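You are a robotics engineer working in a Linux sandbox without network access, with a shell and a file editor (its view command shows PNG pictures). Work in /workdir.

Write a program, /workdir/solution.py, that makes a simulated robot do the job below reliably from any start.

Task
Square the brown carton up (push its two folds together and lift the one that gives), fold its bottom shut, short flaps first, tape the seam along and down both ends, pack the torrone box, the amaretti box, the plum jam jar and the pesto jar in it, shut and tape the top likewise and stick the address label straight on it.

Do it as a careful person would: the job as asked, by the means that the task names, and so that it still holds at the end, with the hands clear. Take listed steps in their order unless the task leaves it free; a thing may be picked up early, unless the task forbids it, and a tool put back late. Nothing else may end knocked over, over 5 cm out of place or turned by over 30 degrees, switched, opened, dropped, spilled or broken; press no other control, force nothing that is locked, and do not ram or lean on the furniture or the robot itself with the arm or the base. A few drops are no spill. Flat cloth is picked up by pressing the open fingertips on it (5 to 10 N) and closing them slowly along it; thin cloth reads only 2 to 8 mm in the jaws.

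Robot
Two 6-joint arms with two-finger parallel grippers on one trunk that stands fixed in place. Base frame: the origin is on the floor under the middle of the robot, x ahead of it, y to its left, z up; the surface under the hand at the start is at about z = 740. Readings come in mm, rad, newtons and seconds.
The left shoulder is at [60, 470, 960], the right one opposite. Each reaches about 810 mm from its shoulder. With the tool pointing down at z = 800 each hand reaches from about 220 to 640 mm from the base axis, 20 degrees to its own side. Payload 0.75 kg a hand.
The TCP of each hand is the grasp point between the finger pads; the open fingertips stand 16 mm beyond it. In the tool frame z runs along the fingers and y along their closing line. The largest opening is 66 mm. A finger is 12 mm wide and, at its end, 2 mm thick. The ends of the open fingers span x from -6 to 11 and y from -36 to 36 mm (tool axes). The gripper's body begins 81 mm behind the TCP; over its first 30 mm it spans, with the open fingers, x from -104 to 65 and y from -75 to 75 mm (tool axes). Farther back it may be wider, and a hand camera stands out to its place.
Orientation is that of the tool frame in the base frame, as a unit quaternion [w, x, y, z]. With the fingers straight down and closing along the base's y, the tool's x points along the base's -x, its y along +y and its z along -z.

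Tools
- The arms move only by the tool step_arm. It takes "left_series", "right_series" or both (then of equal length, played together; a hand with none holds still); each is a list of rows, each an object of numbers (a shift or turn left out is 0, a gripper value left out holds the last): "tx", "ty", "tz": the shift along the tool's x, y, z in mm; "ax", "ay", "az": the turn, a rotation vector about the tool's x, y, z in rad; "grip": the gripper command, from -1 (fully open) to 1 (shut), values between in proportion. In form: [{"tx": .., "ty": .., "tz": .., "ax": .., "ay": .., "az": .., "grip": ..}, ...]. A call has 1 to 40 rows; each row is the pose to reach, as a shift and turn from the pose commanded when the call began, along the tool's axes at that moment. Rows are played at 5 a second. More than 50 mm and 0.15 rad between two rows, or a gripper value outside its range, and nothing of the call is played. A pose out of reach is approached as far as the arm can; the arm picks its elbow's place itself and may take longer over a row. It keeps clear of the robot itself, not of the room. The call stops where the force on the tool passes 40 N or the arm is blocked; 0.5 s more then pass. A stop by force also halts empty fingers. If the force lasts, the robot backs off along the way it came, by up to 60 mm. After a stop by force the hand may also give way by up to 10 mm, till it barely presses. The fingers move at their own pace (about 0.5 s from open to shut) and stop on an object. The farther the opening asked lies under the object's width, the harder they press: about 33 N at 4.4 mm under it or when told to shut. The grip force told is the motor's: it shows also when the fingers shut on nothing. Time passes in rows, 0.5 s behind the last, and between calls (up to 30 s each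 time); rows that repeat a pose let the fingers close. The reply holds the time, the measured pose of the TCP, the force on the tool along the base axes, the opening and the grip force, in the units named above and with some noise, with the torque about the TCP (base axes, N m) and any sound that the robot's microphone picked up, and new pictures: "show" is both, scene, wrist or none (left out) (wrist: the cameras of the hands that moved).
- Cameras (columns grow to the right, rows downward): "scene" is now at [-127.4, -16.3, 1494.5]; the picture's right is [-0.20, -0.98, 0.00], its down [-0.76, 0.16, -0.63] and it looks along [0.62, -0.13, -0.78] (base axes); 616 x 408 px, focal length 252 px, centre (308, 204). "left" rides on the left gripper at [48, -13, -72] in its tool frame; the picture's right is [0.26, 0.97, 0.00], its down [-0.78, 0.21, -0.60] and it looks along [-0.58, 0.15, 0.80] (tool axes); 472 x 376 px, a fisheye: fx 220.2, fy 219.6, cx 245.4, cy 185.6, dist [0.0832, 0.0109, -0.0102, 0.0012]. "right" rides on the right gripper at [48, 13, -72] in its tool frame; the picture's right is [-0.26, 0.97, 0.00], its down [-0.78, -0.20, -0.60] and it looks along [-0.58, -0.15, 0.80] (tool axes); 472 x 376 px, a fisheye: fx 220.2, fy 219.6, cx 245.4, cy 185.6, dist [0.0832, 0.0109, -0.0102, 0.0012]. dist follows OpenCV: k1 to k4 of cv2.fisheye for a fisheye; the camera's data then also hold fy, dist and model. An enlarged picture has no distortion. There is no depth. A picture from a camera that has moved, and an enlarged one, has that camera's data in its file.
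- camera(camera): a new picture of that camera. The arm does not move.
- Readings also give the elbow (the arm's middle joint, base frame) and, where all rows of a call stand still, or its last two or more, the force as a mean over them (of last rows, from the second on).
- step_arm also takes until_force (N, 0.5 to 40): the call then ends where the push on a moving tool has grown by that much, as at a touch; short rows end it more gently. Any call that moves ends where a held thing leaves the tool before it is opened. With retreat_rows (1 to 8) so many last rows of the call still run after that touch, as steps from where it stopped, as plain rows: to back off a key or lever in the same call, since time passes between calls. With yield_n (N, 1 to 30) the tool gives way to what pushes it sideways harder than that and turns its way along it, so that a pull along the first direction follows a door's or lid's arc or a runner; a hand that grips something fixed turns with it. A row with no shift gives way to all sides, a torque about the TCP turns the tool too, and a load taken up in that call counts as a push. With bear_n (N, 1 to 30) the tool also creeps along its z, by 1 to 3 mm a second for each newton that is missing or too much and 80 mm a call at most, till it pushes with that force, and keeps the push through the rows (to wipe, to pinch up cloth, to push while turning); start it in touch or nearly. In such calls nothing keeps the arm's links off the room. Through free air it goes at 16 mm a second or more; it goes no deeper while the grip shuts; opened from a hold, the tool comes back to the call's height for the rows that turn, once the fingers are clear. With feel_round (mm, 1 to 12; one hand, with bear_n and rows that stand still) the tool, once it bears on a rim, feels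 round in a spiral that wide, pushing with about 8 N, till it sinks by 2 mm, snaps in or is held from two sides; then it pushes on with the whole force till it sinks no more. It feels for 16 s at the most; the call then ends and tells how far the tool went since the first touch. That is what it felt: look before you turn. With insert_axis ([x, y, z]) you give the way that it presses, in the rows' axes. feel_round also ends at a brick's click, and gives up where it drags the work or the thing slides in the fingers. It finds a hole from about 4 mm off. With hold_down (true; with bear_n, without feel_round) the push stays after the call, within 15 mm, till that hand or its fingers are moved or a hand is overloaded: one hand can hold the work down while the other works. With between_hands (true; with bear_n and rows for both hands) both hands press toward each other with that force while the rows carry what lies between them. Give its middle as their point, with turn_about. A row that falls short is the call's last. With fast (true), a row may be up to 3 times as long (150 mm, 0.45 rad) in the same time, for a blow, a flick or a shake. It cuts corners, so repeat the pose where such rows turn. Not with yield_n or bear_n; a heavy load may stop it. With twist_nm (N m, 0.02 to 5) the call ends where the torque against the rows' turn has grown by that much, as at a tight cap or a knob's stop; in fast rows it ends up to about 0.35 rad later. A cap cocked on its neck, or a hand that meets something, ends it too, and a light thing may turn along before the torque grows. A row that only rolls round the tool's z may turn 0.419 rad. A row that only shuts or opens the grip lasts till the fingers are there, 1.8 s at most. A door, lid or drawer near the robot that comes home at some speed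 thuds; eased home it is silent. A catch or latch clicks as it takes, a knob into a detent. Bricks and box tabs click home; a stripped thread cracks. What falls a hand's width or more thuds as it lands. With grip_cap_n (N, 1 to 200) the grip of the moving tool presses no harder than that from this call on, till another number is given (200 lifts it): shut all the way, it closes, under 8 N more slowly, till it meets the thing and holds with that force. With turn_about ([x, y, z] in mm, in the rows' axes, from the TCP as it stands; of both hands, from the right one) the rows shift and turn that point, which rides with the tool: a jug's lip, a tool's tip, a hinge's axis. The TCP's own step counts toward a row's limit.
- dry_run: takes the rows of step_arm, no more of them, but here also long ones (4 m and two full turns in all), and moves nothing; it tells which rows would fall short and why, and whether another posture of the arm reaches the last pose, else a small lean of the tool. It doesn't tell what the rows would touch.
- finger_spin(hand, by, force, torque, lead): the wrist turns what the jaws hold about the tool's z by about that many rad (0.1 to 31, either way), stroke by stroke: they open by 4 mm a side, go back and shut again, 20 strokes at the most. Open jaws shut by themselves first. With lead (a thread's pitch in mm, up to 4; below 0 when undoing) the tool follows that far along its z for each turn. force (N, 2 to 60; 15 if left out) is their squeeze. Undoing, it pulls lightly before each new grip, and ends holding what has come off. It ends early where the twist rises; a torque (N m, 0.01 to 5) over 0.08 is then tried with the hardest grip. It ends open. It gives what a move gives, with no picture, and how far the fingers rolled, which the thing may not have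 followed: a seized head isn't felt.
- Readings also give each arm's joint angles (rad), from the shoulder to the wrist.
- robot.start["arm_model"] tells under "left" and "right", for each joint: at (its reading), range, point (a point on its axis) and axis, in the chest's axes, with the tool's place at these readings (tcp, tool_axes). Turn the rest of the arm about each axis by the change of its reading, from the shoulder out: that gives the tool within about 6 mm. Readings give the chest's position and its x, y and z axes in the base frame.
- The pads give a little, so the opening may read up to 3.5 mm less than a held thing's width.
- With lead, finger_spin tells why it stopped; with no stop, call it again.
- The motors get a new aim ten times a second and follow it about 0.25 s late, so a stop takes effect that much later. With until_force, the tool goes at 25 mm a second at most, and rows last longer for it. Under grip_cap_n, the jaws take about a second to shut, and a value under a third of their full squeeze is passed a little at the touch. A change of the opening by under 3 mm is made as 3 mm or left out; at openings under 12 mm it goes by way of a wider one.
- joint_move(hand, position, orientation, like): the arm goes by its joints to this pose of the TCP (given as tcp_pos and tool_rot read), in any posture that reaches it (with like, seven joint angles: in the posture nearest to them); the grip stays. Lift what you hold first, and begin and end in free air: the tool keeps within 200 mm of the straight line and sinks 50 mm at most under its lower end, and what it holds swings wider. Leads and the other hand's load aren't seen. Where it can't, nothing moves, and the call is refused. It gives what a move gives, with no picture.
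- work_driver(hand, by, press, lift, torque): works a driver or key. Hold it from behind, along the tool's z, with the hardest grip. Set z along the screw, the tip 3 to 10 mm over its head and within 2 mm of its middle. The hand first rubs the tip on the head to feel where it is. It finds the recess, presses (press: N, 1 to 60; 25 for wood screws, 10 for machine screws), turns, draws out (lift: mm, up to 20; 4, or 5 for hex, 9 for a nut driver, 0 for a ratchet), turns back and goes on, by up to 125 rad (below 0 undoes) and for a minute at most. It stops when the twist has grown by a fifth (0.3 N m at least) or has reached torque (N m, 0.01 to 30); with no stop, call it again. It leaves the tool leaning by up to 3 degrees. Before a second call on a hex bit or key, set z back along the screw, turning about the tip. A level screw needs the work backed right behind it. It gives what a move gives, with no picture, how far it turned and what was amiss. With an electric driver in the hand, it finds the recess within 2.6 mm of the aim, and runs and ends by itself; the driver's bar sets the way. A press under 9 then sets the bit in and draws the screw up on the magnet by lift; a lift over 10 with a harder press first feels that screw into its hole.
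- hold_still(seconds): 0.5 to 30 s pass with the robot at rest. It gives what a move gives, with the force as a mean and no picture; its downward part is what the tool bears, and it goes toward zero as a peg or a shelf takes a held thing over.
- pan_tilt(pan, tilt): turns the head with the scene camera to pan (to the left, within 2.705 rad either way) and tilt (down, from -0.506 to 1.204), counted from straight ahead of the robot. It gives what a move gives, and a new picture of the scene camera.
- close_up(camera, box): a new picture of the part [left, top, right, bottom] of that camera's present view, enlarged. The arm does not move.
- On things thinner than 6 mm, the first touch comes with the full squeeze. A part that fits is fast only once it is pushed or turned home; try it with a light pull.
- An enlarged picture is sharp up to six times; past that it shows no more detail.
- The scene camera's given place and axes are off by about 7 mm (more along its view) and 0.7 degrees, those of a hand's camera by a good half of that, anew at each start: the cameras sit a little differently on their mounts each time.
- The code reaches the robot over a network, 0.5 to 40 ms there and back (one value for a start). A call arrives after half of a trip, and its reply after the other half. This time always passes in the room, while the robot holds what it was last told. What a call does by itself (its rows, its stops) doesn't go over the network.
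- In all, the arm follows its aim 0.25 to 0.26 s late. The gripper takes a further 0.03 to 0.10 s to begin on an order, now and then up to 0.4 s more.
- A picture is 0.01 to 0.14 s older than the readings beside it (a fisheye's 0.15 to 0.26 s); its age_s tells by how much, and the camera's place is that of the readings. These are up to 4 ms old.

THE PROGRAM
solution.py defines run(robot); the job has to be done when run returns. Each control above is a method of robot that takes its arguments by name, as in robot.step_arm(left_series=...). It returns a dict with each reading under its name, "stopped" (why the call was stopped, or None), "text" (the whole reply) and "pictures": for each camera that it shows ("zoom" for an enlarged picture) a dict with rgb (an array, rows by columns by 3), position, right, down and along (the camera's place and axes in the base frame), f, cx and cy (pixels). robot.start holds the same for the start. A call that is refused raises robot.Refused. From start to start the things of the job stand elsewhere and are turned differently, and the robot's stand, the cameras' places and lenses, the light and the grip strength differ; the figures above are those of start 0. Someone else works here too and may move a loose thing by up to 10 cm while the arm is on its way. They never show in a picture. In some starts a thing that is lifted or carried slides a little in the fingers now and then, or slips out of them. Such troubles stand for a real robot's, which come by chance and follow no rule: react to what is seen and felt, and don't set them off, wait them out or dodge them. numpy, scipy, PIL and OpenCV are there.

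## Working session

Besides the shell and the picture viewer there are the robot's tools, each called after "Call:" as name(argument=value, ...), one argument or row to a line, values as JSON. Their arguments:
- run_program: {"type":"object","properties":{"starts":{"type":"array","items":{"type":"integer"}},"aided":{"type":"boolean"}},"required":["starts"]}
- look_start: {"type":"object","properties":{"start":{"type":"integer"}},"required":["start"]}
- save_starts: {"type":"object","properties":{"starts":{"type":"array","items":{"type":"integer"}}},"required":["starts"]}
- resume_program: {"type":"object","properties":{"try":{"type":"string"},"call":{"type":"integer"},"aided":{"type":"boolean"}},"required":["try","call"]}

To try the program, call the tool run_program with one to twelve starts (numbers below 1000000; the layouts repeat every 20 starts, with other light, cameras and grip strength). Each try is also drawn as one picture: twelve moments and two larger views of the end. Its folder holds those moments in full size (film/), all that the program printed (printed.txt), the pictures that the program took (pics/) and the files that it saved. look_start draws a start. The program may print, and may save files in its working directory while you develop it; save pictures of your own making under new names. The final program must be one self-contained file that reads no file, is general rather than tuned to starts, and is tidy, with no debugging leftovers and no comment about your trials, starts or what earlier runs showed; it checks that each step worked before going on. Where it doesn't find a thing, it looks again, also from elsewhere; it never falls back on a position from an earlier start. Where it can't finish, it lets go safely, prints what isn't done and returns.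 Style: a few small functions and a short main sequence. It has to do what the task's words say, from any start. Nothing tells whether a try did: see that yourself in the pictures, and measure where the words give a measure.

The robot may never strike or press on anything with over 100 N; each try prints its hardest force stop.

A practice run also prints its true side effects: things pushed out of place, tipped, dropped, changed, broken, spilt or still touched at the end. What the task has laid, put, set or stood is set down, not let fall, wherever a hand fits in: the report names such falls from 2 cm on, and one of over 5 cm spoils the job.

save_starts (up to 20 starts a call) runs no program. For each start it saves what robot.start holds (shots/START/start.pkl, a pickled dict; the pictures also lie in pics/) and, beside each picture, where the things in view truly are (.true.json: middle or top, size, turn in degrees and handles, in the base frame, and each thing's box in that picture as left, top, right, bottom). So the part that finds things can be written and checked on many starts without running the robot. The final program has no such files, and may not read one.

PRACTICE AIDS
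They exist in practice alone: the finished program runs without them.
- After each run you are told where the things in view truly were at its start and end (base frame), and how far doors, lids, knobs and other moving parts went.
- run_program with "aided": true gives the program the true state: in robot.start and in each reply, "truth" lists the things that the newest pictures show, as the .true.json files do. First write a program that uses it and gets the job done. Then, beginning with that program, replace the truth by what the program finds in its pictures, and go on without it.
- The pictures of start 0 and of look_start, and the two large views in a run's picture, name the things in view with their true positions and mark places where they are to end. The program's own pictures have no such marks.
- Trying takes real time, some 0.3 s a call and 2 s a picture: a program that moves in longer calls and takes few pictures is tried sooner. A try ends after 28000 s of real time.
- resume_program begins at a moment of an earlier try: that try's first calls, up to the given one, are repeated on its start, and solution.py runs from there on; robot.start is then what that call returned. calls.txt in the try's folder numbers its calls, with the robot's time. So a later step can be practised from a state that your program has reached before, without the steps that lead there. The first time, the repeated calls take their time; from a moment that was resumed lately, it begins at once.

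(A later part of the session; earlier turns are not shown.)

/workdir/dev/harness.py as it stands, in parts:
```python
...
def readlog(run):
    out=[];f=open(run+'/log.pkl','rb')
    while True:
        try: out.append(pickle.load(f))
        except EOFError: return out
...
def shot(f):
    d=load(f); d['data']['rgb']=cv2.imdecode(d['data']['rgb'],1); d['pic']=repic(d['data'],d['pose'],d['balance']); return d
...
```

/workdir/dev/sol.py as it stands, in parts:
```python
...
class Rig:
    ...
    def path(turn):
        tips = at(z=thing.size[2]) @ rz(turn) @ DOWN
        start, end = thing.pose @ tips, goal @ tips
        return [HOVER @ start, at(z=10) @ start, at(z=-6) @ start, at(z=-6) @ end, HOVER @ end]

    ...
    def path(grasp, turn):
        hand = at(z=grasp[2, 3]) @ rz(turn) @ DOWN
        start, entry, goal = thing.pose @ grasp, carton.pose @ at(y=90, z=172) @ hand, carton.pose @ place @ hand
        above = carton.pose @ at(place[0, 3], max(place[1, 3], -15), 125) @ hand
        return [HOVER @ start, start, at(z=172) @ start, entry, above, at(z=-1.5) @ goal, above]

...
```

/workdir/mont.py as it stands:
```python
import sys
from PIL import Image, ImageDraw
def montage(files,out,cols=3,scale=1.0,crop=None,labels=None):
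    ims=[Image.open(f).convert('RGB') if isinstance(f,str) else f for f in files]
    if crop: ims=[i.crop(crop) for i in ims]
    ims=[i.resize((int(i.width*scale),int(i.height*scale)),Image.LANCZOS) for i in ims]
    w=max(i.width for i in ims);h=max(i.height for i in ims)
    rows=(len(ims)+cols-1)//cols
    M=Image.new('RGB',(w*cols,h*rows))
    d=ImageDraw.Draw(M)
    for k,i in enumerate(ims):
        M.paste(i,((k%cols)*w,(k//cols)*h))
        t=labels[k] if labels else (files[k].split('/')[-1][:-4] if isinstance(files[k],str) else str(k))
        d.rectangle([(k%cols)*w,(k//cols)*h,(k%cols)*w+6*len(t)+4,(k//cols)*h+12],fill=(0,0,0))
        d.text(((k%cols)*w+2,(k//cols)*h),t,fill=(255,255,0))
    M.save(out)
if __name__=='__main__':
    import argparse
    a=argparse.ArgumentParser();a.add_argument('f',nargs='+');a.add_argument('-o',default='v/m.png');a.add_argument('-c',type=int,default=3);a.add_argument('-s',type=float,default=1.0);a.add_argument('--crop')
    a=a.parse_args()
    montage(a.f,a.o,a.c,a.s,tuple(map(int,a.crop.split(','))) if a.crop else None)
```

Call:
run_program(
  starts=[1,2,5,9,11,12,16,18],
  aided=true,
)

```text
start 1: the program ran to its end; ended at 730 s after 541 calls; force stops 4, the hardest at 58 N; side effects: none; picture: runs/095_start1/film.png
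truly, at the start (base frame, mm): brown carton middle [468.0, -93.0, 742.0], turned -92.0 degrees; torrone box middle [485.0, 149.0, 755.0], turned 35.0 degrees; brown carton inside top [419.0, -91.0, 823.0], turned -92.0 degrees; amaretti box middle [477.0, 274.0, 758.0], turned -5.0 degrees; plum jam jar middle [339.0, 110.0, 770.0], turned -73.0 degrees; pesto jar middle [298.0, 189.0, 770.0], turned -90.0 degrees; address label middle [620.0, 188.0, 815.0], turned -74.0 degrees; brown carton left bottom flap middle [377.0, -54.0, 748.0], turned to 0.0 degrees (shut 90.0, open 0.0); brown carton front bottom flap middle [372.0, -89.0, 742.0], turned to 0.0 degrees (shut 90.0, open 0.0); brown carton back bottom flap middle [365.0, -248.0, 751.0], turned to 0.0 degrees (shut 90.0, open 0.0); brown carton left wall middle [470.0, -58.0, 748.0], turned to 2.0 degrees (shut 90.0, open 0.0); label feeder middle [645.0, 195.0, 777.0], turned -74.0 degrees; brown carton back wall middle [461.0, -253.0, 751.0], turned to 178.0 degrees (shut 90.0, open 0.0); brown carton left top flap middle [562.0, -62.0, 748.0], turned to 0.0 degrees (shut 90.0, open 0.0); brown carton front top flap middle [565.0, -97.0, 742.0], turned to 0.0 degrees (shut 90.0, open 0.0); brown carton back top flap middle [558.0, -257.0, 751.0], turned to 0.0 degrees (shut 90.0, open 0.0)
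truly, at the end (base frame, mm): brown carton middle [299.0, -249.0, 876.0], turned -56.0 degrees; torrone box middle [580.0, 455.0, 755.0], turned 0.0 degrees; amaretti box middle [477.0, 274.0, 758.0], turned -5.0 degrees; plum jam jar middle [368.0, 455.0, 770.0], turned -73.0 degrees; pesto jar middle [460.0, 456.0, 770.0], turned -90.0 degrees; address label middle [620.0, 188.0, 815.0], turned -74.0 degrees; brown carton right bottom flap middle [413.0, -269.0, 920.0], turned to 101.6 degrees (shut 90.0, open 0.0); brown carton right wall middle [434.0, -303.0, 876.0], turned to 87.6 degrees (shut 90.0, open 0.0); brown carton front bottom flap middle [326.0, -231.0, 956.0], turned to 53.3 degrees (shut 90.0, open 0.0); red tape gun middle [416.0, -577.0, 767.0], turned 51.0 degrees; brown carton back bottom flap middle [411.0, -181.0, 956.0], turned to 53.3 degrees (shut 90.0, open 0.0); brown carton right top flap middle [434.0, -303.0, 784.0], turned to -0.0 degrees (shut 90.0, open 0.0); brown carton back wall middle [438.0, -163.0, 876.0], turned to 92.4 degrees (shut 90.0, open 0.0); brown carton left bottom flap middle [324.0, -143.0, 921.0], turned to 99.9 degrees (shut 90.0, open 0.0); brown carton front top flap middle [299.0, -249.0, 780.0], turned to -0.1 degrees (shut 90.0, open 0.0); brown carton back top flap middle [438.0, -163.0, 780.0], turned to 0.0 degrees (shut 90.0, open 0.0)
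truly, parts that move: brown carton left bottom flap turns from 90 (shut) to 0 (open) degrees: 0 at the start, 0 to 163.9 on the way, 99.9 at the end; brown carton front bottom flap turns from 90 (shut) to 0 (open) degrees: 0 at the start, -0.7 to 90.5 on the way, 53.3 at the end; brown carton back bottom flap turns from 90 (shut) to 0 (open) degrees: 0 at the start, -0.7 to 90.6 on the way, 53.3 at the end; brown carton left wall turns from 90 (shut) to 0 (open) degrees: 2 at the start, 2 to 135 on the way, 87.6 at the end; brown carton back wall turns from 90 (shut) to 0 (open) degrees: 178 at the start, 45 to 178 on the way, 92.4 at the end; brown carton left top flap turns from 90 (shut) to 0 (open) degrees: 0 at the start, 0 to 0 on the way, -0 at the end; brown carton front top flap turns from 90 (shut) to 0 (open) degrees: 0 at the start, -0.1 to 1.1 on the way, -0.1 at the end; brown carton back top flap turns from 90 (shut) to 0 (open) degrees: 0 at the start, 0 to 2 on the way, 0 at the end
/workdir/dev/sol.py:796: RuntimeWarning: invalid value encountered in scalar divide
  return shared / either + np.mean(off_table(colours[dull < red]))

start 2: the program ran to its end; ended at 687 s after 517 calls; force stops 0; side effects: none; picture: runs/095_start2/film.png
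truly, at the start (base frame, mm): brown carton middle [387.0, -164.0, 742.0], turned -61.0 degrees; torrone box middle [315.0, 50.0, 755.0], turned -90.0 degrees; brown carton inside top [343.0, -187.0, 823.0], turned -61.0 degrees; amaretti box middle [397.0, 77.0, 758.0], turned -88.0 degrees; plum jam jar middle [237.0, -7.0, 770.0], turned 7.0 degrees; pesto jar middle [225.0, 67.0, 770.0], turned -88.0 degrees; address label middle [498.0, 108.0, 815.0], turned -82.0 degrees; label feeder middle [524.0, 111.0, 777.0], turned -82.0 degrees; brown carton left bottom flap middle [289.0, -177.0, 748.0], turned to 0.0 degrees (shut 90.0, open 0.0); brown carton left wall middle [370.0, -133.0, 748.0], turned to 2.0 degrees (shut 90.0, open 0.0); brown carton left top flap middle [451.0, -89.0, 748.0], turned to 0.0 degrees (shut 90.0, open 0.0); brown carton front bottom flap middle [302.0, -210.0, 742.0], turned to 0.0 degrees (shut 90.0, open 0.0); brown carton front top flap middle [471.0, -117.0, 742.0], turned to 0.0 degrees (shut 90.0, open 0.0); brown carton back bottom flap middle [379.0, -350.0, 751.0], turned to 0.0 degrees (shut 90.0, open 0.0); brown carton back wall middle [464.0, -304.0, 751.0], turned to 178.0 degrees (shut 90.0, open 0.0); brown carton back top flap middle [548.0, -258.0, 751.0], turned to 0.0 degrees (shut 90.0, open 0.0)
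truly, at the end (base frame, mm): brown carton middle [268.0, -247.0, 876.0], turned -57.0 degrees; torrone box middle [581.0, 400.0, 755.0], turned 0.0 degrees; amaretti box middle [338.0, 384.0, 758.0], turned -1.0 degrees; plum jam jar middle [580.0, 309.0, 770.0], turned 7.0 degrees; pesto jar middle [460.0, 385.0, 770.0], turned -88.0 degrees; address label middle [498.0, 108.0, 815.0], turned -82.0 degrees; brown carton right wall middle [402.0, -303.0, 876.0], turned to 87.5 degrees (shut 90.0, open 0.0); brown carton right bottom flap middle [382.0, -269.0, 920.0], turned to 101.9 degrees (shut 90.0, open 0.0); brown carton front bottom flap middle [295.0, -229.0, 956.0], turned to 53.3 degrees (shut 90.0, open 0.0); red tape gun middle [375.0, -583.0, 789.0], turned -40.0 degrees; brown carton back bottom flap middle [381.0, -181.0, 956.0], turned to 53.3 degrees (shut 90.0, open 0.0); brown carton right top flap middle [402.0, -303.0, 784.0], turned to -0.0 degrees (shut 90.0, open 0.0); brown carton back wall middle [408.0, -163.0, 876.0], turned to 92.5 degrees (shut 90.0, open 0.0); brown carton left bottom flap middle [295.0, -142.0, 921.0], turned to 100.8 degrees (shut 90.0, open 0.0); brown carton front top flap middle [268.0, -247.0, 780.0], turned to -0.4 degrees (shut 90.0, open 0.0); brown carton back top flap middle [408.0, -163.0, 780.0], turned to 0.1 degrees (shut 90.0, open 0.0)
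truly, parts that move: brown carton left bottom flap turns from 90 (shut) to 0 (open) degrees: 0 at the start, 0 to 165.5 on the way, 100.8 at the end; brown carton left wall turns from 90 (shut) to 0 (open) degrees: 2 at the start, 2 to 135 on the way, 87.5 at the end; brown carton left top flap turns from 90 (shut) to 0 (open) degrees: 0 at the start, 0 to 0 on the way, -0 at the end; brown carton front bottom flap turns from 90 (shut) to 0 (open) degrees: 0 at the start, 0 to 90.5 on the way, 53.3 at the end; brown carton front top flap turns from 90 (shut) to 0 (open) degrees: 0 at the start, -0.6 to 2.3 on the way, -0.4 at the end; brown carton back bottom flap turns from 90 (shut) to 0 (open) degrees: 0 at the start, 0 to 90.6 on the way, 53.3 at the end; brown carton back wall turns from 90 (shut) to 0 (open) degrees: 178 at the start, 45 to 178 on the way, 92.5 at the end; brown carton back top flap turns from 90 (shut) to 0 (open) degrees: 0 at the start, 0 to 4.7 on the way, 0.1 at the end
/workdir/dev/sol.py:796: RuntimeWarning: invalid value encountered in scalar divide
  return shared / either + np.mean(off_table(colours[dull < red]))

start 5: the program ran to its end; ended at 635 s after 489 calls; force stops 0; side effects: none; picture: runs/095_start5/film.png
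truly, at the start (base frame, mm): brown carton middle [360.0, -98.0, 742.0], turned -73.0 degrees; torrone box middle [411.0, 310.0, 755.0], turned -157.0 degrees; brown carton inside top [312.0, -112.0, 823.0], turned -73.0 degrees; amaretti box middle [520.0, 127.0, 758.0], turned -88.0 degrees; plum jam jar middle [419.0, 104.0, 770.0], turned 80.0 degrees; pesto jar middle [322.0, 118.0, 770.0], turned 150.0 degrees; address label middle [607.0, 115.0, 815.0], turned -98.0 degrees; brown carton left bottom flap middle [261.0, -91.0, 748.0], turned to 0.0 degrees (shut 90.0, open 0.0); brown carton front bottom flap middle [267.0, -126.0, 742.0], turned to 0.0 degrees (shut 90.0, open 0.0); brown carton left wall middle [350.0, -64.0, 748.0], turned to 2.0 degrees (shut 90.0, open 0.0); brown carton left top flap middle [438.0, -38.0, 748.0], turned to 0.0 degrees (shut 90.0, open 0.0); brown carton back bottom flap middle [313.0, -279.0, 751.0], turned to 0.0 degrees (shut 90.0, open 0.0); brown carton back wall middle [405.0, -251.0, 751.0], turned to 178.0 degrees (shut 90.0, open 0.0); label feeder middle [632.0, 112.0, 777.0], turned -98.0 degrees; brown carton front top flap middle [452.0, -71.0, 742.0], turned to 0.0 degrees (shut 90.0, open 0.0); brown carton back top flap middle [498.0, -224.0, 751.0], turned to 0.0 degrees (shut 90.0, open 0.0)
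truly, at the end (base frame, mm): brown carton middle [296.0, -248.0, 876.0], turned -56.0 degrees; torrone box middle [582.0, 460.0, 755.0], turned 179.0 degrees; brown carton inside top [364.0, -203.0, 926.0], turned -56.0 degrees; amaretti box middle [583.0, 370.0, 758.0], turned 0.0 degrees; plum jam jar middle [361.0, 460.0, 770.0], turned 80.0 degrees; pesto jar middle [446.0, 458.0, 770.0], turned 151.0 degrees; address label middle [607.0, 115.0, 815.0], turned -98.0 degrees; brown carton right bottom flap middle [410.0, -268.0, 921.0], turned to 99.9 degrees (shut 90.0, open 0.0); brown carton right wall middle [431.0, -302.0, 876.0], turned to 87.6 degrees (shut 90.0, open 0.0); brown carton front bottom flap middle [323.0, -230.0, 956.0], turned to 53.3 degrees (shut 90.0, open 0.0); brown carton back bottom flap middle [408.0, -181.0, 956.0], turned to 53.3 degrees (shut 90.0, open 0.0); red tape gun middle [405.0, -656.0, 789.0], turned 31.0 degrees; brown carton right top flap middle [431.0, -302.0, 784.0], turned to -0.0 degrees (shut 90.0, open 0.0); brown carton back wall middle [436.0, -163.0, 876.0], turned to 92.4 degrees (shut 90.0, open 0.0); brown carton left bottom flap middle [321.0, -142.0, 920.0], turned to 102.0 degrees (shut 90.0, open 0.0); brown carton front top flap middle [296.0, -249.0, 780.0], turned to -0.5 degrees (shut 90.0, open 0.0)
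truly, parts that move: brown carton left bottom flap turns from 90 (shut) to 0 (open) degrees: 0 at the start, 0 to 167.2 on the way, 102 at the end; brown carton front bottom flap turns from 90 (shut) to 0 (open) degrees: 0 at the start, 0 to 90.6 on the way, 53.3 at the end; brown carton left wall turns from 90 (shut) to 0 (open) degrees: 2 at the start, 2 to 135 on the way, 87.6 at the end; brown carton left top flap turns from 90 (shut) to 0 (open) degrees: 0 at the start, 0 to 0 on the way, 0 at the end; brown carton back bottom flap turns from 90 (shut) to 0 (open) degrees: 0 at the start, 0 to 90.5 on the way, 53.3 at the end; brown carton back wall turns from 90 (shut) to 0 (open) degrees: 178 at the start, 45 to 178 on the way, 92.4 at the end; brown carton front top flap turns from 90 (shut) to 0 (open) degrees: 0 at the start, -0.7 to 2.3 on the way, -0.5 at the end; brown carton back top flap turns from 90 (shut) to 0 (open) degrees: 0 at the start, 0 to 5.6 on the way, 0.2 at the end

start 9: the program ran to its end; ended at 960 s after 671 calls; force stops 0; side effects: none; picture: runs/095_start9/film.png
truly, at the start (base frame, mm): brown carton middle [459.0, -55.0, 742.0], turned -91.0 degrees; torrone box middle [362.0, 163.0, 755.0], turned -100.0 degrees; brown carton inside top [409.0, -54.0, 823.0], turned -91.0 degrees; amaretti box middle [469.0, 149.0, 758.0], turned -90.0 degrees; plum jam jar middle [280.0, 98.0, 770.0], turned 72.0 degrees; pesto jar middle [276.0, 253.0, 770.0], turned -102.0 degrees; address label middle [601.0, 145.0, 815.0], turned -63.0 degrees; brown carton front bottom flap middle [362.0, -53.0, 742.0], turned to 0.0 degrees (shut 90.0, open 0.0); brown carton left bottom flap middle [367.0, -18.0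, 748.0], turned to 0.0 degrees (shut 90.0, open 0.0); brown carton back bottom flap middle [360.0, -213.0, 751.0], turned to 0.0 degrees (shut 90.0, open 0.0); brown carton left wall middle [459.0, -20.0, 748.0], turned to 2.0 degrees (shut 90.0, open 0.0); brown carton back wall middle [456.0, -215.0, 751.0], turned to 178.0 degrees (shut 90.0, open 0.0); brown carton left top flap middle [552.0, -21.0, 748.0], turned to 0.0 degrees (shut 90.0, open 0.0); brown carton front top flap middle [555.0, -57.0, 742.0], turned to 0.0 degrees (shut 90.0, open 0.0); label feeder middle [624.0, 157.0, 777.0], turned -63.0 degrees; brown carton back top flap middle [552.0, -217.0, 751.0], turned to 0.0 degrees (shut 90.0, open 0.0)
truly, at the end (base frame, mm): brown carton middle [272.0, -245.0, 876.0], turned -56.0 degrees; torrone box middle [576.0, 461.0, 755.0], turned -177.0 degrees; brown carton inside top [340.0, -200.0, 926.0], turned -56.0 degrees; amaretti box middle [449.0, 459.0, 758.0], turned 90.0 degrees; plum jam jar middle [581.0, 371.0, 770.0], turned 72.0 degrees; pesto jar middle [360.0, 462.0, 770.0], turned -102.0 degrees; address label middle [601.0, 145.0, 815.0], turned -63.0 degrees; brown carton right bottom flap middle [386.0, -265.0, 921.0], turned to 99.9 degrees (shut 90.0, open 0.0); brown carton right wall middle [408.0, -299.0, 876.0], turned to 87.6 degrees (shut 90.0, open 0.0); brown carton front bottom flap middle [299.0, -227.0, 956.0], turned to 53.3 degrees (shut 90.0, open 0.0); brown carton back bottom flap middle [384.0, -177.0, 956.0], turned to 53.3 degrees (shut 90.0, open 0.0); brown carton right top flap middle [407.0, -299.0, 784.0], turned to -0.0 degrees (shut 90.0, open 0.0); red tape gun middle [518.0, -677.0, 827.0], turned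 -49.0 degrees; brown carton back wall middle [411.0, -159.0, 876.0], turned to 92.4 degrees (shut 90.0, open 0.0); brown carton left bottom flap middle [298.0, -140.0, 922.0], turned to 98.6 degrees (shut 90.0, open 0.0); brown carton front top flap middle [272.0, -246.0, 780.0], turned to -0.1 degrees (shut 90.0, open 0.0)
truly, parts that move: brown carton front bottom flap turns from 90 (shut) to 0 (open) degrees: 0 at the start, 0 to 90.5 on the way, 53.3 at the end; brown carton left bottom flap turns from 90 (shut) to 0 (open) degrees: 0 at the start, 0 to 161.8 on the way, 98.6 at the end; brown carton back bottom flap turns from 90 (shut) to 0 (open) degrees: 0 at the start, 0 to 90.5 on the way, 53.3 at the end; brown carton left wall turns from 90 (shut) to 0 (open) degrees: 2 at the start, 2 to 135 on the way, 87.6 at the end; brown carton back wall turns from 90 (shut) to 0 (open) degrees: 178 at the start, 45 to 178 on the way, 92.4 at the end; brown carton left top flap turns from 90 (shut) to 0 (open) degrees: 0 at the start, 0 to 0 on the way, 0 at the end; brown carton front top flap turns from 90 (shut) to 0 (open) degrees: 0 at the start, -0.1 to 0.6 on the way, -0.1 at the end; brown carton back top flap turns from 90 (shut) to 0 (open) degrees: 0 at the start, 0 to 2.7 on the way, 0.2 at the end

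start 11: the program ran to its end; ended at 622 s after 472 calls; force stops 0; side effects: gift gun is still touched; picture: runs/095_start11/film.png
truly, at the start (base frame, mm): brown carton middle [328.0, -267.0, 742.0], turned -74.0 degrees; torrone box middle [367.0, -11.0, 755.0], turned -99.0 degrees; brown carton inside top [280.0, -280.0, 823.0], turned -74.0 degrees; amaretti box middle [261.0, 157.0, 758.0], turned 171.0 degrees; plum jam jar middle [226.0, -59.0, 770.0], turned -86.0 degrees; pesto jar middle [222.0, 56.0, 770.0], turned -177.0 degrees; address label middle [500.0, 86.0, 815.0], turned -103.0 degrees; label feeder middle [526.0, 80.0, 777.0], turned -103.0 degrees; brown carton left top flap middle [407.0, -208.0, 748.0], turned to 0.0 degrees (shut 90.0, open 0.0); brown carton left wall middle [318.0, -233.0, 748.0], turned to 2.0 degrees (shut 90.0, open 0.0); brown carton left bottom flap middle [229.0, -258.0, 748.0], turned to 0.0 degrees (shut 90.0, open 0.0); brown carton front top flap middle [421.0, -240.0, 742.0], turned to 0.0 degrees (shut 90.0, open 0.0); brown carton front bottom flap middle [235.0, -293.0, 742.0], turned to 0.0 degrees (shut 90.0, open 0.0); brown carton back wall middle [372.0, -420.0, 751.0], turned to 178.0 degrees (shut 90.0, open 0.0); brown carton back top flap middle [464.0, -394.0, 751.0], turned to 0.0 degrees (shut 90.0, open 0.0); brown carton back bottom flap middle [279.0, -447.0, 751.0], turned to 0.0 degrees (shut 90.0, open 0.0)
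truly, at the end (base frame, mm): brown carton middle [271.0, -240.0, 876.0], turned -57.0 degrees; torrone box middle [418.0, 345.0, 755.0], turned 180.0 degrees; amaretti box middle [586.0, 343.0, 758.0], turned 180.0 degrees; plum jam jar middle [252.0, 346.0, 770.0], turned -86.0 degrees; pesto jar middle [585.0, 253.0, 770.0], turned -178.0 degrees; address label middle [500.0, 86.0, 815.0], turned -103.0 degrees; red tape gun middle [387.0, -590.0, 902.0], turned 121.0 degrees; brown carton right bottom flap middle [384.0, -261.0, 920.0], turned to 101.2 degrees (shut 90.0, open 0.0); brown carton front bottom flap middle [298.0, -222.0, 956.0], turned to 53.2 degrees (shut 90.0, open 0.0); leaflet middle [712.0, -356.0, 873.0], turned -92.0 degrees
truly, parts that move: brown carton left top flap turns from 90 (shut) to 0 (open) degrees: 0 at the start, 0 to 0 on the way, -0 at the end; brown carton left wall turns from 90 (shut) to 0 (open) degrees: 2 at the start, 2 to 135 on the way, 87.6 at the end; brown carton left bottom flap turns from 90 (shut) to 0 (open) degrees: 0 at the start, 0 to 157.5 on the way, 95.9 at the end; brown carton front top flap turns from 90 (shut) to 0 (open) degrees: 0 at the start, -0.1 to 1 on the way, -0.1 at the end; brown carton front bottom flap turns from 90 (shut) to 0 (open) degrees: 0 at the start, -0.6 to 90.4 on the way, 53.2 at the end; brown carton back wall turns from 90 (shut) to 0 (open) degrees: 178 at the start, 45 to 178 on the way, 92.4 at the end; brown carton back top flap turns from 90 (shut) to 0 (open) degrees: 0 at the start, 0 to 2.2 on the way, 0.2 at the end; brown carton back bottom flap turns from 90 (shut) to 0 (open) degrees: 0 at the start, -0.7 to 90.6 on the way, 53.3 at the end

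start 12: the program ran to its end; ended at 1473 s after 586 calls; force stops 0; side effects: gift gun on the floor; picture: runs/095_start12/film.png
truly, at the start (base frame, mm): brown carton middle [422.0, -136.0, 742.0], turned -68.0 degrees; torrone box middle [420.0, 95.0, 755.0], turned -84.0 degrees; brown carton inside top [376.0, -154.0, 823.0], turned -68.0 degrees; amaretti box middle [507.0, 107.0, 758.0], turned -74.0 degrees; plum jam jar middle [306.0, 66.0, 770.0], turned -82.0 degrees; pesto jar middle [366.0, 247.0, 770.0], turned -75.0 degrees; address label middle [626.0, 69.0, 815.0], turned -89.0 degrees; brown carton left bottom flap middle [323.0, -138.0, 748.0], turned to 0.0 degrees (shut 90.0, open 0.0); brown carton front bottom flap middle [333.0, -172.0, 742.0], turned to 0.0 degrees (shut 90.0, open 0.0); brown carton left wall middle [409.0, -103.0, 748.0], turned to 2.0 degrees (shut 90.0, open 0.0); brown carton back bottom flap middle [393.0, -320.0, 751.0], turned to 0.0 degrees (shut 90.0, open 0.0); brown carton left top flap middle [494.0, -68.0, 748.0], turned to 0.0 degrees (shut 90.0, open 0.0); brown carton back wall middle [483.0, -284.0, 751.0], turned to 178.0 degrees (shut 90.0, open 0.0); brown carton front top flap middle [511.0, -99.0, 742.0], turned to 0.0 degrees (shut 90.0, open 0.0); brown carton back top flap middle [572.0, -247.0, 751.0], turned to 0.0 degrees (shut 90.0, open 0.0); label feeder middle [652.0, 70.0, 777.0], turned -89.0 degrees
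truly, at the end (base frame, mm): brown carton middle [299.0, -240.0, 876.0], turned -56.0 degrees; torrone box middle [587.0, 448.0, 755.0], turned 0.0 degrees; amaretti box middle [434.0, 434.0, 758.0], turned 0.0 degrees; plum jam jar middle [589.0, 357.0, 770.0], turned -81.0 degrees; pesto jar middle [270.0, 436.0, 770.0], turned -76.0 degrees; address label middle [626.0, 69.0, 815.0], turned -89.0 degrees; brown carton right bottom flap middle [413.0, -261.0, 921.0], turned to 100.4 degrees (shut 90.0, open 0.0); brown carton right wall middle [434.0, -295.0, 876.0], turned to 87.6 degrees (shut 90.0, open 0.0); brown carton front bottom flap middle [326.0, -222.0, 956.0], turned to 53.3 degrees (shut 90.0, open 0.0); brown carton back bottom flap middle [412.0, -174.0, 956.0], turned to 53.3 degrees (shut 90.0, open 0.0); brown carton right top flap middle [434.0, -295.0, 784.0], turned to -0.0 degrees (shut 90.0, open 0.0); brown carton back wall middle [439.0, -156.0, 876.0], turned to 92.4 degrees (shut 90.0, open 0.0); brown carton front top flap middle [299.0, -240.0, 780.0], turned to -0.2 degrees (shut 90.0, open 0.0); brown carton left bottom flap middle [326.0, -135.0, 921.0], turned to 100.9 degrees (shut 90.0, open 0.0); brown carton back top flap middle [439.0, -156.0, 780.0], turned to 0.3 degrees (shut 90.0, open 0.0); brown carton left wall middle [305.0, -100.0, 876.0], turned to 87.5 degrees (shut 90.0, open 0.0)
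truly, parts that move: brown carton left bottom flap turns from 90 (shut) to 0 (open) degrees: 0 at the start, 0 to 165.4 on the way, 100.9 at the end; brown carton front bottom flap turns from 90 (shut) to 0 (open) degrees: 0 at the start, 0 to 90.6 on the way, 53.3 at the end; brown carton left wall turns from 90 (shut) to 0 (open) degrees: 2 at the start, 2 to 135 on the way, 87.5 at the end; brown carton back bottom flap turns from 90 (shut) to 0 (open) degrees: 0 at the start, 0 to 90.5 on the way, 53.3 at the end; brown carton left top flap turns from 90 (shut) to 0 (open) degrees: 0 at the start, 0 to 0 on the way, -0 at the end; brown carton back wall turns from 90 (shut) to 0 (open) degrees: 178 at the start, 45 to 178 on the way, 92.4 at the end; brown carton front top flap turns from 90 (shut) to 0 (open) degrees: 0 at the start, -0.7 to 0.8 on the way, -0.2 at the end; brown carton back top flap turns from 90 (shut) to 0 (open) degrees: 0 at the start, 0 to 2.5 on the way, 0.3 at the end
/workdir/dev/sol.py:796: RuntimeWarning: invalid value encountered in scalar divide
  return shared / either + np.mean(off_table(colours[dull < red]))

start 16: the program ran to its end; ended at 626 s after 481 calls; force stops 0; side effects: none; picture: runs/095_start16/film.png
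truly, at the start (base frame, mm): brown carton middle [302.0, -201.0, 742.0], turned -97.0 degrees; torrone box middle [310.0, 45.0, 755.0], turned -89.0 degrees; brown carton inside top [253.0, -195.0, 823.0], turned -97.0 degrees; amaretti box middle [407.0, 106.0, 758.0], turned 63.0 degrees; plum jam jar middle [231.0, 5.0, 770.0], turned -101.0 degrees; pesto jar middle [238.0, 104.0, 770.0], turned -76.0 degrees; address label middle [556.0, 41.0, 815.0], turned -79.0 degrees; brown carton left top flap middle [398.0, -177.0, 748.0], turned to 0.0 degrees (shut 90.0, open 0.0); brown carton left wall middle [306.0, -166.0, 748.0], turned to 2.0 degrees (shut 90.0, open 0.0); brown carton front top flap middle [398.0, -213.0, 742.0], turned to 0.0 degrees (shut 90.0, open 0.0); brown carton back top flap middle [378.0, -371.0, 751.0], turned to 0.0 degrees (shut 90.0, open 0.0); brown carton left bottom flap middle [215.0, -154.0, 748.0], turned to 0.0 degrees (shut 90.0, open 0.0); brown carton back wall middle [282.0, -359.0, 751.0], turned to 178.0 degrees (shut 90.0, open 0.0); brown carton front bottom flap middle [206.0, -189.0, 742.0], turned to 0.0 degrees (shut 90.0, open 0.0); brown carton back bottom flap middle [187.0, -347.0, 751.0], turned to 0.0 degrees (shut 90.0, open 0.0); label feeder middle [581.0, 46.0, 777.0], turned -79.0 degrees
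truly, at the end (base frame, mm): brown carton middle [267.0, -249.0, 876.0], turned -56.0 degrees; torrone box middle [577.0, 398.0, 755.0], turned 0.0 degrees; amaretti box middle [426.0, 397.0, 758.0], turned 0.0 degrees; plum jam jar middle [574.0, 308.0, 770.0], turned -100.0 degrees; pesto jar middle [247.0, 396.0, 770.0], turned -78.0 degrees; address label middle [556.0, 41.0, 815.0], turned -79.0 degrees; brown carton right bottom flap middle [381.0, -270.0, 921.0], turned to 100.0 degrees (shut 90.0, open 0.0); brown carton right wall middle [402.0, -304.0, 876.0], turned to 87.6 degrees (shut 90.0, open 0.0); brown carton front bottom flap middle [294.0, -231.0, 956.0], turned to 53.3 degrees (shut 90.0, open 0.0); red tape gun middle [386.0, -411.0, 769.0], turned 174.0 degrees; brown carton back bottom flap middle [380.0, -182.0, 956.0], turned to 53.3 degrees (shut 90.0, open 0.0); brown carton right top flap middle [401.0, -304.0, 784.0], turned to 0.0 degrees (shut 90.0, open 0.0); brown carton back wall middle [407.0, -164.0, 876.0], turned to 92.4 degrees (shut 90.0, open 0.0); brown carton left bottom flap middle [293.0, -143.0, 921.0], turned to 100.1 degrees (shut 90.0, open 0.0); brown carton front top flap middle [267.0, -249.0, 780.0], turned to -0.4 degrees (shut 90.0, open 0.0); brown carton back top flap middle [407.0, -164.0, 780.0], turned to 0.0 degrees (shut 90.0, open 0.0)
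truly, parts that move: brown carton left top flap turns from 90 (shut) to 0 (open) degrees: 0 at the start, 0 to 0 on the way, 0 at the end; brown carton left wall turns from 90 (shut) to 0 (open) degrees: 2 at the start, 2 to 135 on the way, 87.6 at the end; brown carton front top flap turns from 90 (shut) to 0 (open) degrees: 0 at the start, -0.4 to 1.4 on the way, -0.4 at the end; brown carton back top flap turns from 90 (shut) to 0 (open) degrees: 0 at the start, 0 to 4.3 on the way, 0 at the end; brown carton left bottom flap turns from 90 (shut) to 0 (open) degrees: 0 at the start, 0 to 164.3 on the way, 100.1 at the end; brown carton back wall turns from 90 (shut) to 0 (open) degrees: 178 at the start, 45 to 178 on the way, 92.4 at the end; brown carton front bottom flap turns from 90 (shut) to 0 (open) degrees: 0 at the start, 0 to 90.5 on the way, 53.3 at the end; brown carton back bottom flap turns from 90 (shut) to 0 (open) degrees: 0 at the start, 0 to 90.5 on the way, 53.3 at the end

start 18: the program ran to its end; ended at 659 s after 504 calls; force stops 0; side effects: none; picture: runs/095_start18/film.png
truly, at the start (base frame, mm): brown carton middle [390.0, -112.0, 742.0], turned -67.0 degrees; torrone box middle [409.0, 245.0, 755.0], turned -95.0 degrees; brown carton inside top [345.0, -131.0, 823.0], turned -67.0 degrees; amaretti box middle [524.0, 227.0, 758.0], turned -80.0 degrees; plum jam jar middle [527.0, 104.0, 770.0], turned 20.0 degrees; pesto jar middle [354.0, 94.0, 770.0], turned -74.0 degrees; address label middle [615.0, 177.0, 815.0], turned -96.0 degrees; brown carton left bottom flap middle [292.0, -116.0, 748.0], turned to 0.0 degrees (shut 90.0, open 0.0); brown carton front bottom flap middle [302.0, -149.0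, 742.0], turned to 0.0 degrees (shut 90.0, open 0.0); brown carton left wall middle [377.0, -79.0, 748.0], turned to 2.0 degrees (shut 90.0, open 0.0); label feeder middle [641.0, 175.0, 777.0], turned -96.0 degrees; brown carton left top flap middle [462.0, -43.0, 748.0], turned to 0.0 degrees (shut 90.0, open 0.0); brown carton front top flap middle [479.0, -74.0, 742.0], turned to 0.0 degrees (shut 90.0, open 0.0); brown carton back bottom flap middle [364.0, -297.0, 751.0], turned to 0.0 degrees (shut 90.0, open 0.0); brown carton back wall middle [453.0, -259.0, 751.0], turned to 178.0 degrees (shut 90.0, open 0.0); brown carton back top flap middle [542.0, -221.0, 751.0], turned to 0.0 degrees (shut 90.0, open 0.0)
truly, at the end (base frame, mm): brown carton middle [287.0, -225.0, 876.0], turned -60.0 degrees; torrone box middle [574.0, 461.0, 755.0], turned -179.0 degrees; amaretti box middle [575.0, 372.0, 758.0], turned 0.0 degrees; plum jam jar middle [349.0, 461.0, 770.0], turned 21.0 degrees; pesto jar middle [431.0, 407.0, 770.0], turned -75.0 degrees; address label middle [615.0, 177.0, 815.0], turned -96.0 degrees; brown carton right wall middle [418.0, -290.0, 876.0], turned to 87.5 degrees (shut 90.0, open 0.0); brown carton right bottom flap middle [399.0, -254.0, 920.0], turned to 101.4 degrees (shut 90.0, open 0.0); red tape gun middle [482.0, -525.0, 789.0], turned 114.0 degrees; brown carton front bottom flap middle [315.0, -209.0, 956.0], turned to 53.2 degrees (shut 90.0, open 0.0); brown carton back bottom flap middle [404.0, -167.0, 956.0], turned to 53.3 degrees (shut 90.0, open 0.0); brown carton right top flap middle [417.0, -289.0, 784.0], turned to 1.2 degrees (shut 90.0, open 0.0); brown carton back wall middle [433.0, -151.0, 876.0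], turned to 92.5 degrees (shut 90.0, open 0.0); brown carton front top flap middle [287.0, -225.0, 780.0], turned to -0.4 degrees (shut 90.0, open 0.0); brown carton left bottom flap middle [321.0, -122.0, 921.0], turned to 100.3 degrees (shut 90.0, open 0.0); brown carton left wall middle [303.0, -86.0, 876.0], turned to 87.5 degrees (shut 90.0, open 0.0)
truly, parts that move: brown carton left bottom flap turns from 90 (shut) to 0 (open) degrees: 0 at the start, 0 to 164.6 on the way, 100.3 at the end; brown carton front bottom flap turns from 90 (shut) to 0 (open) degrees: 0 at the start, -0.5 to 90.5 on the way, 53.2 at the end; brown carton left wall turns from 90 (shut) to 0 (open) degrees: 2 at the start, 2 to 135 on the way, 87.5 at the end; brown carton left top flap turns from 90 (shut) to 0 (open) degrees: 0 at the start, 0 to 0 on the way, 0 at the end; brown carton front top flap turns from 90 (shut) to 0 (open) degrees: 0 at the start, -2 to 1 on the way, -0.4 at the end; brown carton back bottom flap turns from 90 (shut) to 0 (open) degrees: 0 at the start, -0.3 to 90.6 on the way, 53.3 at the end; brown carton back wall turns from 90 (shut) to 0 (open) degrees: 178 at the start, 45 to 178 on the way, 92.5 at the end; brown carton back top flap turns from 90 (shut) to 0 (open) degrees: 0 at the start, 0 to 3 on the way, 0 at the end
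```

```bash
cd /workdir; for s in 1 2 5 9 11 12 16 18; do echo "# $s"; sed -n '/== 7 call/,$p' runs/095_start$s/say.txt | cut -c1-150 | awk '{k=$2 $3 $4 $5 $6 $7; if (!(k in S) || $1=="==") print; S[k]=1}' | head -22; done
```

```text
# 1
== 7 call 350 t 432 real 421
  drop at 28 of 29
   RETRY 390 'dropped') drop:12 take_gun:1921
== d0 call 397 t 504 real 483
   399 head gun 0.47 [458 -493 122 180] true [456 -498 122 180 1]
   418 hand gun 0.93 [463 -597 15 180] true [452 -603 15 180 1]
  drop at 12 of 30
   RETRY 461 'dropped') drop:12 take_gun:1921
== d1 call 468 t 621 real 610
   470 head gun 0.47 [400 -527 56 90] true [418 -542 52 180 1]
   RETRY 478 'the tape gun is not in the fingers') park_gun:1782 set_gun_right:1747 drag_gun:1712 move_to:1631 carry:1603 take:1591
   485 head gun 0.55 [377 -526 54 90] true [404 -544 50 180 1]
  !! stopped 492 stopped in row 3 (right hand): the force on the tool passed its limit 
   RETRY 492 'a move was stopped (stopped in row 3 (right hand): the force on the tool passed its limit a park_gun:1782 set_gun_right:1747 drag_gun:17
   499 head gun 0.46 [396 -531 54 90] true [414 -546 50 180 1]
  !! stopped 506 stopped in row 3 (right hand): the force on the tool passed its limit 
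   RETRY 506 'a move was stopped (stopped in row 3 (right hand): the force on the tool passed its limit a park_gun:1782 set_gun_right:1747 drag_gun:17
   513 head gun 0.47 [394 -522 60 90] true [426 -547 51 180 1]
  !! stopped 520 stopped in row 3 (right hand): the force on the tool passed its limit 
   RETRY 520 'a move was stopped (stopped in row 3 (right hand): the force on the tool passed its limit a park_gun:1782 set_gun_right:1747 drag_gun:17
   527 head gun 0.47 [406 -526 61 90] true [438 -551 51 180 1]
  !! stopped 534 stopped in row 3 (right hand): the force on the tool passed its limit 
# 2
== 7 call 366 t 462 real 456
  drop at 2 of 29
   RETRY 404 'dropped') drop:12 take_gun:1921
== d0 call 411 t 522 real 505
  drop at 1 of 30
   RETRY 433 'dropped') drop:12 take_gun:1921
== d1 call 441 t 564 real 550
   443 head gun 0.71 [369 -578 -43 90] true [358 -557 -40 270 1]
   RETRY 448 'the tape gun is not in the fingers') park_gun:1782 set_gun_right:1747 drag_gun:1712 move_to:1631 carry:1603 take:1591
   455 head gun 0.69 [368 -580 -42 90] true [358 -559 -39 270 1]
   RETRY 464 'the tape gun is not in the fingers') park_gun:1782 set_gun_right:1747 drag_gun:1712 move_to:1631 carry:1603 take:1591
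   471 head gun 0.73 [365 -583 -41 90] true [355 -560 -37 270 1]
   RETRY 480 'the tape gun is not in the fingers') park_gun:1782 set_gun_right:1747 drag_gun:1712 move_to:1631 carry:1603 take:1591
   487 head gun 0.69 [381 -597 -40 90] true [369 -575 -37 270 1]
   RETRY 494 'the tape gun is not in the fingers') park_gun:1782 set_gun_right:1747 drag_gun:1712 move_to:1631 carry:1603 take:1591
   501 head gun 0.72 [398 -613 -40 90] true [386 -590 -38 270 1]
   RETRY 510 'the tape gun is not in the fingers') park_gun:1782 set_gun_right:1747 drag_gun:1712 move_to:1631 carry:1603 take:1591
FAIL 2 Trouble('the tape gun is not in the fingers') call 516 @insist:2163 park_gun:1782 set_gun_right:1747 drag_gun:1712 move_to:1631 carry:1603 take
# 5
== 7 call 371 t 457 real 436
  drop at 4 of 29
   RETRY 409 'dropped') drop:12 take_gun:1921
== d0 call 416 t 518 real 486
   418 head gun 0.62 [441 -640 24 270] true [436 -632 24 270 1]
   RETRY 425 'the tape gun is not in the fingers') park_gun:1782 set_gun_right:1747 drag_gun:1712 move_to:1631 carry:1603 take:1591
   432 head gun 0.63 [441 -640 25 270] true [436 -632 25 270 1]
   RETRY 441 'the tape gun is not in the fingers') park_gun:1782 set_gun_right:1747 drag_gun:1712 move_to:1631 carry:1603 take:1591
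   448 head gun 0.63 [442 -641 27 270] true [437 -633 27 270 1]
   RETRY 455 'the tape gun is not in the fingers') park_gun:1782 set_gun_right:1747 drag_gun:1712 move_to:1631 carry:1603 take:1591
   462 head gun 0.63 [442 -643 28 270] true [438 -634 28 270 1]
   RETRY 470 'the tape gun is not in the fingers') park_gun:1782 set_gun_right:1747 drag_gun:1712 move_to:1631 carry:1603 take:1591
   477 head gun 0.60 [443 -644 31 270] true [437 -635 31 270 1]
   RETRY 482 'the tape gun is not in the fingers') park_gun:1782 set_gun_right:1747 drag_gun:1712 move_to:1631 carry:1603 take:1591
FAIL 1 Trouble('the tape gun is not in the fingers') call 488 @insist:2163 park_gun:1782 set_gun_right:1747 drag_gun:1712 move_to:1631 carry:1603 take
# 9
== 7 call 387 t 482 real 451
  drop at 21 of 27
   RETRY 425 'dropped') drop:12 take_gun:1921
== d0 call 432 t 551 real 509
  drop at 13 of 28
   RETRY 476 'dropped') drop:12 take_gun:1921
== d1 call 483 t 622 real 581
   485 head gun 0.82 [277 -718 132 180] true [284 -719 132 180 1]
   504 hand gun 1.00 [428 -720 15 180] true [429 -715 15 180 1]
  drop at 10 of 34
   RETRY 544 'dropped') drop:12 take_gun:1921
== d2 call 551 t 742 real 707
  drop at 26 of 34
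   RETRY 576 'dropped') drop:12 take_gun:1921
== d3 call 583 t 793 real 752
  drop at 4 of 27
   RETRY 627 'dropped') drop:12 take_gun:1921
== d4 call 634 t 859 real 815
   636 head gun 0.78 [536 -719 139 270] true [543 -706 -49 270 137]
   RETRY 636 'the tape gun cannot be moved out of the way') park_gun:1782 set_gun_right:1747 drag_gun:1712
   643 head gun 0.82 [542 -712 135 270] true [543 -706 -49 270 137]
   RETRY 643 'the tape gun cannot be moved out of the way') park_gun:1782 set_gun_right:1747 drag_gun:1712
# 11
== 7 call 349 t 426 real 418
  drop at 19 of 30
   RETRY 388 'dropped') drop:12 take_gun:1921
== d0 call 395 t 494 real 477
   397 head gun 0.95 [363 -549 121 180] true [365 -541 120 180 1]
   413 hand gun 0.91 [418 -681 15 180] true [423 -673 15 180 1]
  drop at 6 of 32
   RETRY 452 'dropped') drop:12 take_gun:1921
== d1 call 456 t 600 real 607
   RETRY 456 'a hand cannot set down what it holds') 
   RETRY 459 'a hand cannot set down what it holds') 
   RETRY 462 'a hand cannot set down what it holds') 
   RETRY 465 'a hand cannot set down what it holds') 
   RETRY 468 'a hand cannot set down what it holds') 
FAIL 2 Trouble('a hand cannot set down what it holds') call 471 @insist:2162 check:26
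# 12
== 7 call 355 t 437 real 429
  drop at 9 of 30
   RETRY 393 'dropped') drop:12 take_gun:1921
== d0 call 400 t 499 real 481
   402 head tape gu MISS 0.00 [231 -731 138 0]  
   403 head tape gu MISS 0.00 [341 -276 120 90]  
   407 head tape gu MISS 0.00 [210 -904 -138 0]  
   413 hand tape gu MISS 0.00 [231 -731 84 90]  
   415 hand tape gu MISS 0.00 [210 -904 126 0]  
   RETRY 431 'the tape gun is not to be seen') park_gun:1780 find:1134
   440 head tape gu MISS 0.00 [360 -250 -180 270]  
   RETRY 468 'the tape gun is not to be seen') park_gun:1780 find:1134
   RETRY 505 'the tape gun is not to be seen') park_gun:1780 find:1134
   RETRY 542 'the tape gun is not to be seen') park_gun:1780 find:1134
   551 head tape gu MISS 0.00 [322 -225 108 90]  
   RETRY 579 'the tape gun is not to be seen') park_gun:1780 find:1134
FAIL 1 Trouble('the tape gun is not to be seen') call 585 @insist:2163 park_gun:1780 find:1134 check:26
# 16
== 7 call 363 t 438 real 425
  drop at 22 of 29
   RETRY 402 'dropped') drop:12 take_gun:1921
== d0 call 409 t 508 real 484
   RETRY 420 'the tape gun was moved') park_gun:1784 drag_gun:1712 move_to:1631 carry:1603 take:1586
   RETRY 431 'the tape gun was moved') park_gun:1784 drag_gun:1712 move_to:1631 carry:1603 take:1586
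   RETRY 442 'the tape gun was moved') park_gun:1784 drag_gun:1712 move_to:1631 carry:1603 take:1586
   RETRY 458 'the tape gun was moved') park_gun:1784 drag_gun:1712 move_to:1631 carry:1603 take:1586
   RETRY 474 'the tape gun was moved') park_gun:1784 drag_gun:1712 move_to:1631 carry:1603 take:1586
FAIL 1 Trouble('the tape gun was moved') call 480 @insist:2163 park_gun:1784 drag_gun:1712 move_to:1631 carry:1603 take:1586 check:26
# 18
== 7 call 381 t 466 real 443
  drop at 24 of 29
   RETRY 421 'dropped') drop:12 take_gun:1921
== d0 call 428 t 537 real 502
   430 head gun 0.53 [478 -493 121 270] true [469 -489 121 270 1]
   RETRY 436 'the tape gun is not in the fingers') park_gun:1782 set_gun_right:1747 drag_gun:1712 move_to:1631 carry:1603 take:1591
   443 head gun 0.57 [477 -494 118 270] true [469 -490 119 270 1]
   RETRY 452 'the tape gun is not in the fingers') park_gun:1782 set_gun_right:1747 drag_gun:1712 move_to:1631 carry:1603 take:1591
   459 head gun 0.57 [477 -494 117 270] true [468 -490 118 270 1]
   RETRY 466 'the tape gun is not in the fingers') park_gun:1782 set_gun_right:1747 drag_gun:1712 move_to:1631 carry:1603 take:1591
   473 head gun 0.58 [476 -494 115 270] true [467 -490 116 270 1]
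   RETRY 481 'the tape gun is not in the fingers') park_gun:1782 set_gun_right:1747 drag_gun:1712 move_to:1631 carry:1603 take:1591
   488 head gun 0.56 [476 -494 114 270] true [466 -491 115 270 1]
   RETRY 497 'the tape gun is not in the fingers') park_gun:1782 set_gun_right:1747 drag_gun:1712 move_to:1631 carry:1603 take:1591
FAIL 1 Trouble('the tape gun is not in the fingers') call 503 @insist:2163 park_gun:1782 set_gun_right:1747 drag_gun:1712 move_to:1631 carry:1603 take
```

```bash
cd /workdir; cat > /tmp/t.py <<'EOF'
import sys; sys.path.insert(0,'/workdir/dev')
from harness import *
for s,ns in ((5,(425,441,455)),(18,(436,452)),(2,(448,464))):
    L={n:d for n,_,_,d in readlog(f'runs/095_start{s}')}
    print(s,[(L[n]['right_gripper_width'],L[n]['right_tcp_pos']) for n in ns])
for s,n in ((9,636),(5,418),(1,470),(2,443)):
    print(shot(f'runs/095_start{s}/shots/{n:04d}.pkl')['T']['red tape gun'])
EOF
python3 /tmp/t.py; cat dev/ov.py; ls runs/095_start16/shots | tail -22 | tr '\n' ' '; python3 dev/ov.py 3 1 095_start9/:636 095_start5/:418 095_start1/:470 095_start2/:443 095_start18/:430 095_start16/:420
```

```text
5 [(45.5, [366.1, -668.8, 800.9]), (45.6, [367.5, -671.6, 804.0]), (45.6, [369.6, -674.2, 803.1])]
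18 [(45.9, [513.1, -556.4, 800.0]), (45.8, [511.2, -557.5, 801.7])]
2 [(53.3, [316.5, -528.6, 772.6]), (53.2, [312.2, -529.7, 772.4])]
{'name': 'red tape gun', 'centre': [518.0, -677.0, 827.0], 'size': [307.0, 125.0, 58.0], 'yaw': -49.0, 'tilt': 90, 'foot_top_z': [671.0, 983.0], 'handles': [[486.0, -640.0, 908.0]]}
{'name': 'red tape gun', 'centre': [401.0, -647.0, 789.0], 'size': [307.0, 125.0, 58.0], 'yaw': 24.0, 'tilt': 90, 'foot_top_z': [676.0, 903.0], 'handles': [[316.0, -686.0, 772.0]]}
{'name': 'red tape gun', 'centre': [388.0, -566.0, 767.0], 'size': [307.0, 125.0, 58.0], 'yaw': 52.0, 'tilt': 176, 'foot_top_z': [728.0, 807.0], 'handles': [[317.0, -629.0, 761.0]]}
{'name': 'red tape gun', 'centre': [329.0, -533.0, 789.0], 'size': [307.0, 125.0, 58.0], 'yaw': -40.0, 'tilt': 90, 'foot_top_z': [676.0, 903.0], 'handles': [[258.0, -473.0, 772.0]]}
"""ov.py cols scale RUN:N[:thing].. : shots with the outline of the things as believed before the picture -> v/a.png"""
import sys; sys.path[:0]=['/workdir/dev','/workdir']
from harness import *
from mont import montage
from PIL import Image
ims=[]
for a in sys.argv[3:]:
    run,n,*w=a.split(':'); d=shot(glob.glob(f'/workdir/runs/{run if run[-1]=="/" else run+"*/"}shots/{int(n):04d}.pkl')[0]); rig=d['rig']; im=d['data']['rgb'].copy()
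    for th in (rig.carton,rig.gun,rig.label,*rig.goods):
        if th.x is not None and any(th.name.startswith(k) for k in w): overlay(d['pic'],th.visible(th.x),im=im)
    ims.append(Image.fromarray(im))
montage(ims,'/workdir/v/a.png',int(sys.argv[1]),float(sys.argv[2]),labels=sys.argv[3:])
0364.pkl 0365.pkl 0373.pkl 0380.pkl 0381.pkl 0387.pkl 0392.pkl 0410.pkl 0411.pkl 0415.pkl 0420.pkl 0427.pkl 0431.pkl 0438.pkl 0442.pkl 0449.pkl 0453.pkl 0458.pkl 0465.pkl 0469.pkl 0474.pkl 0481.pkl 
```

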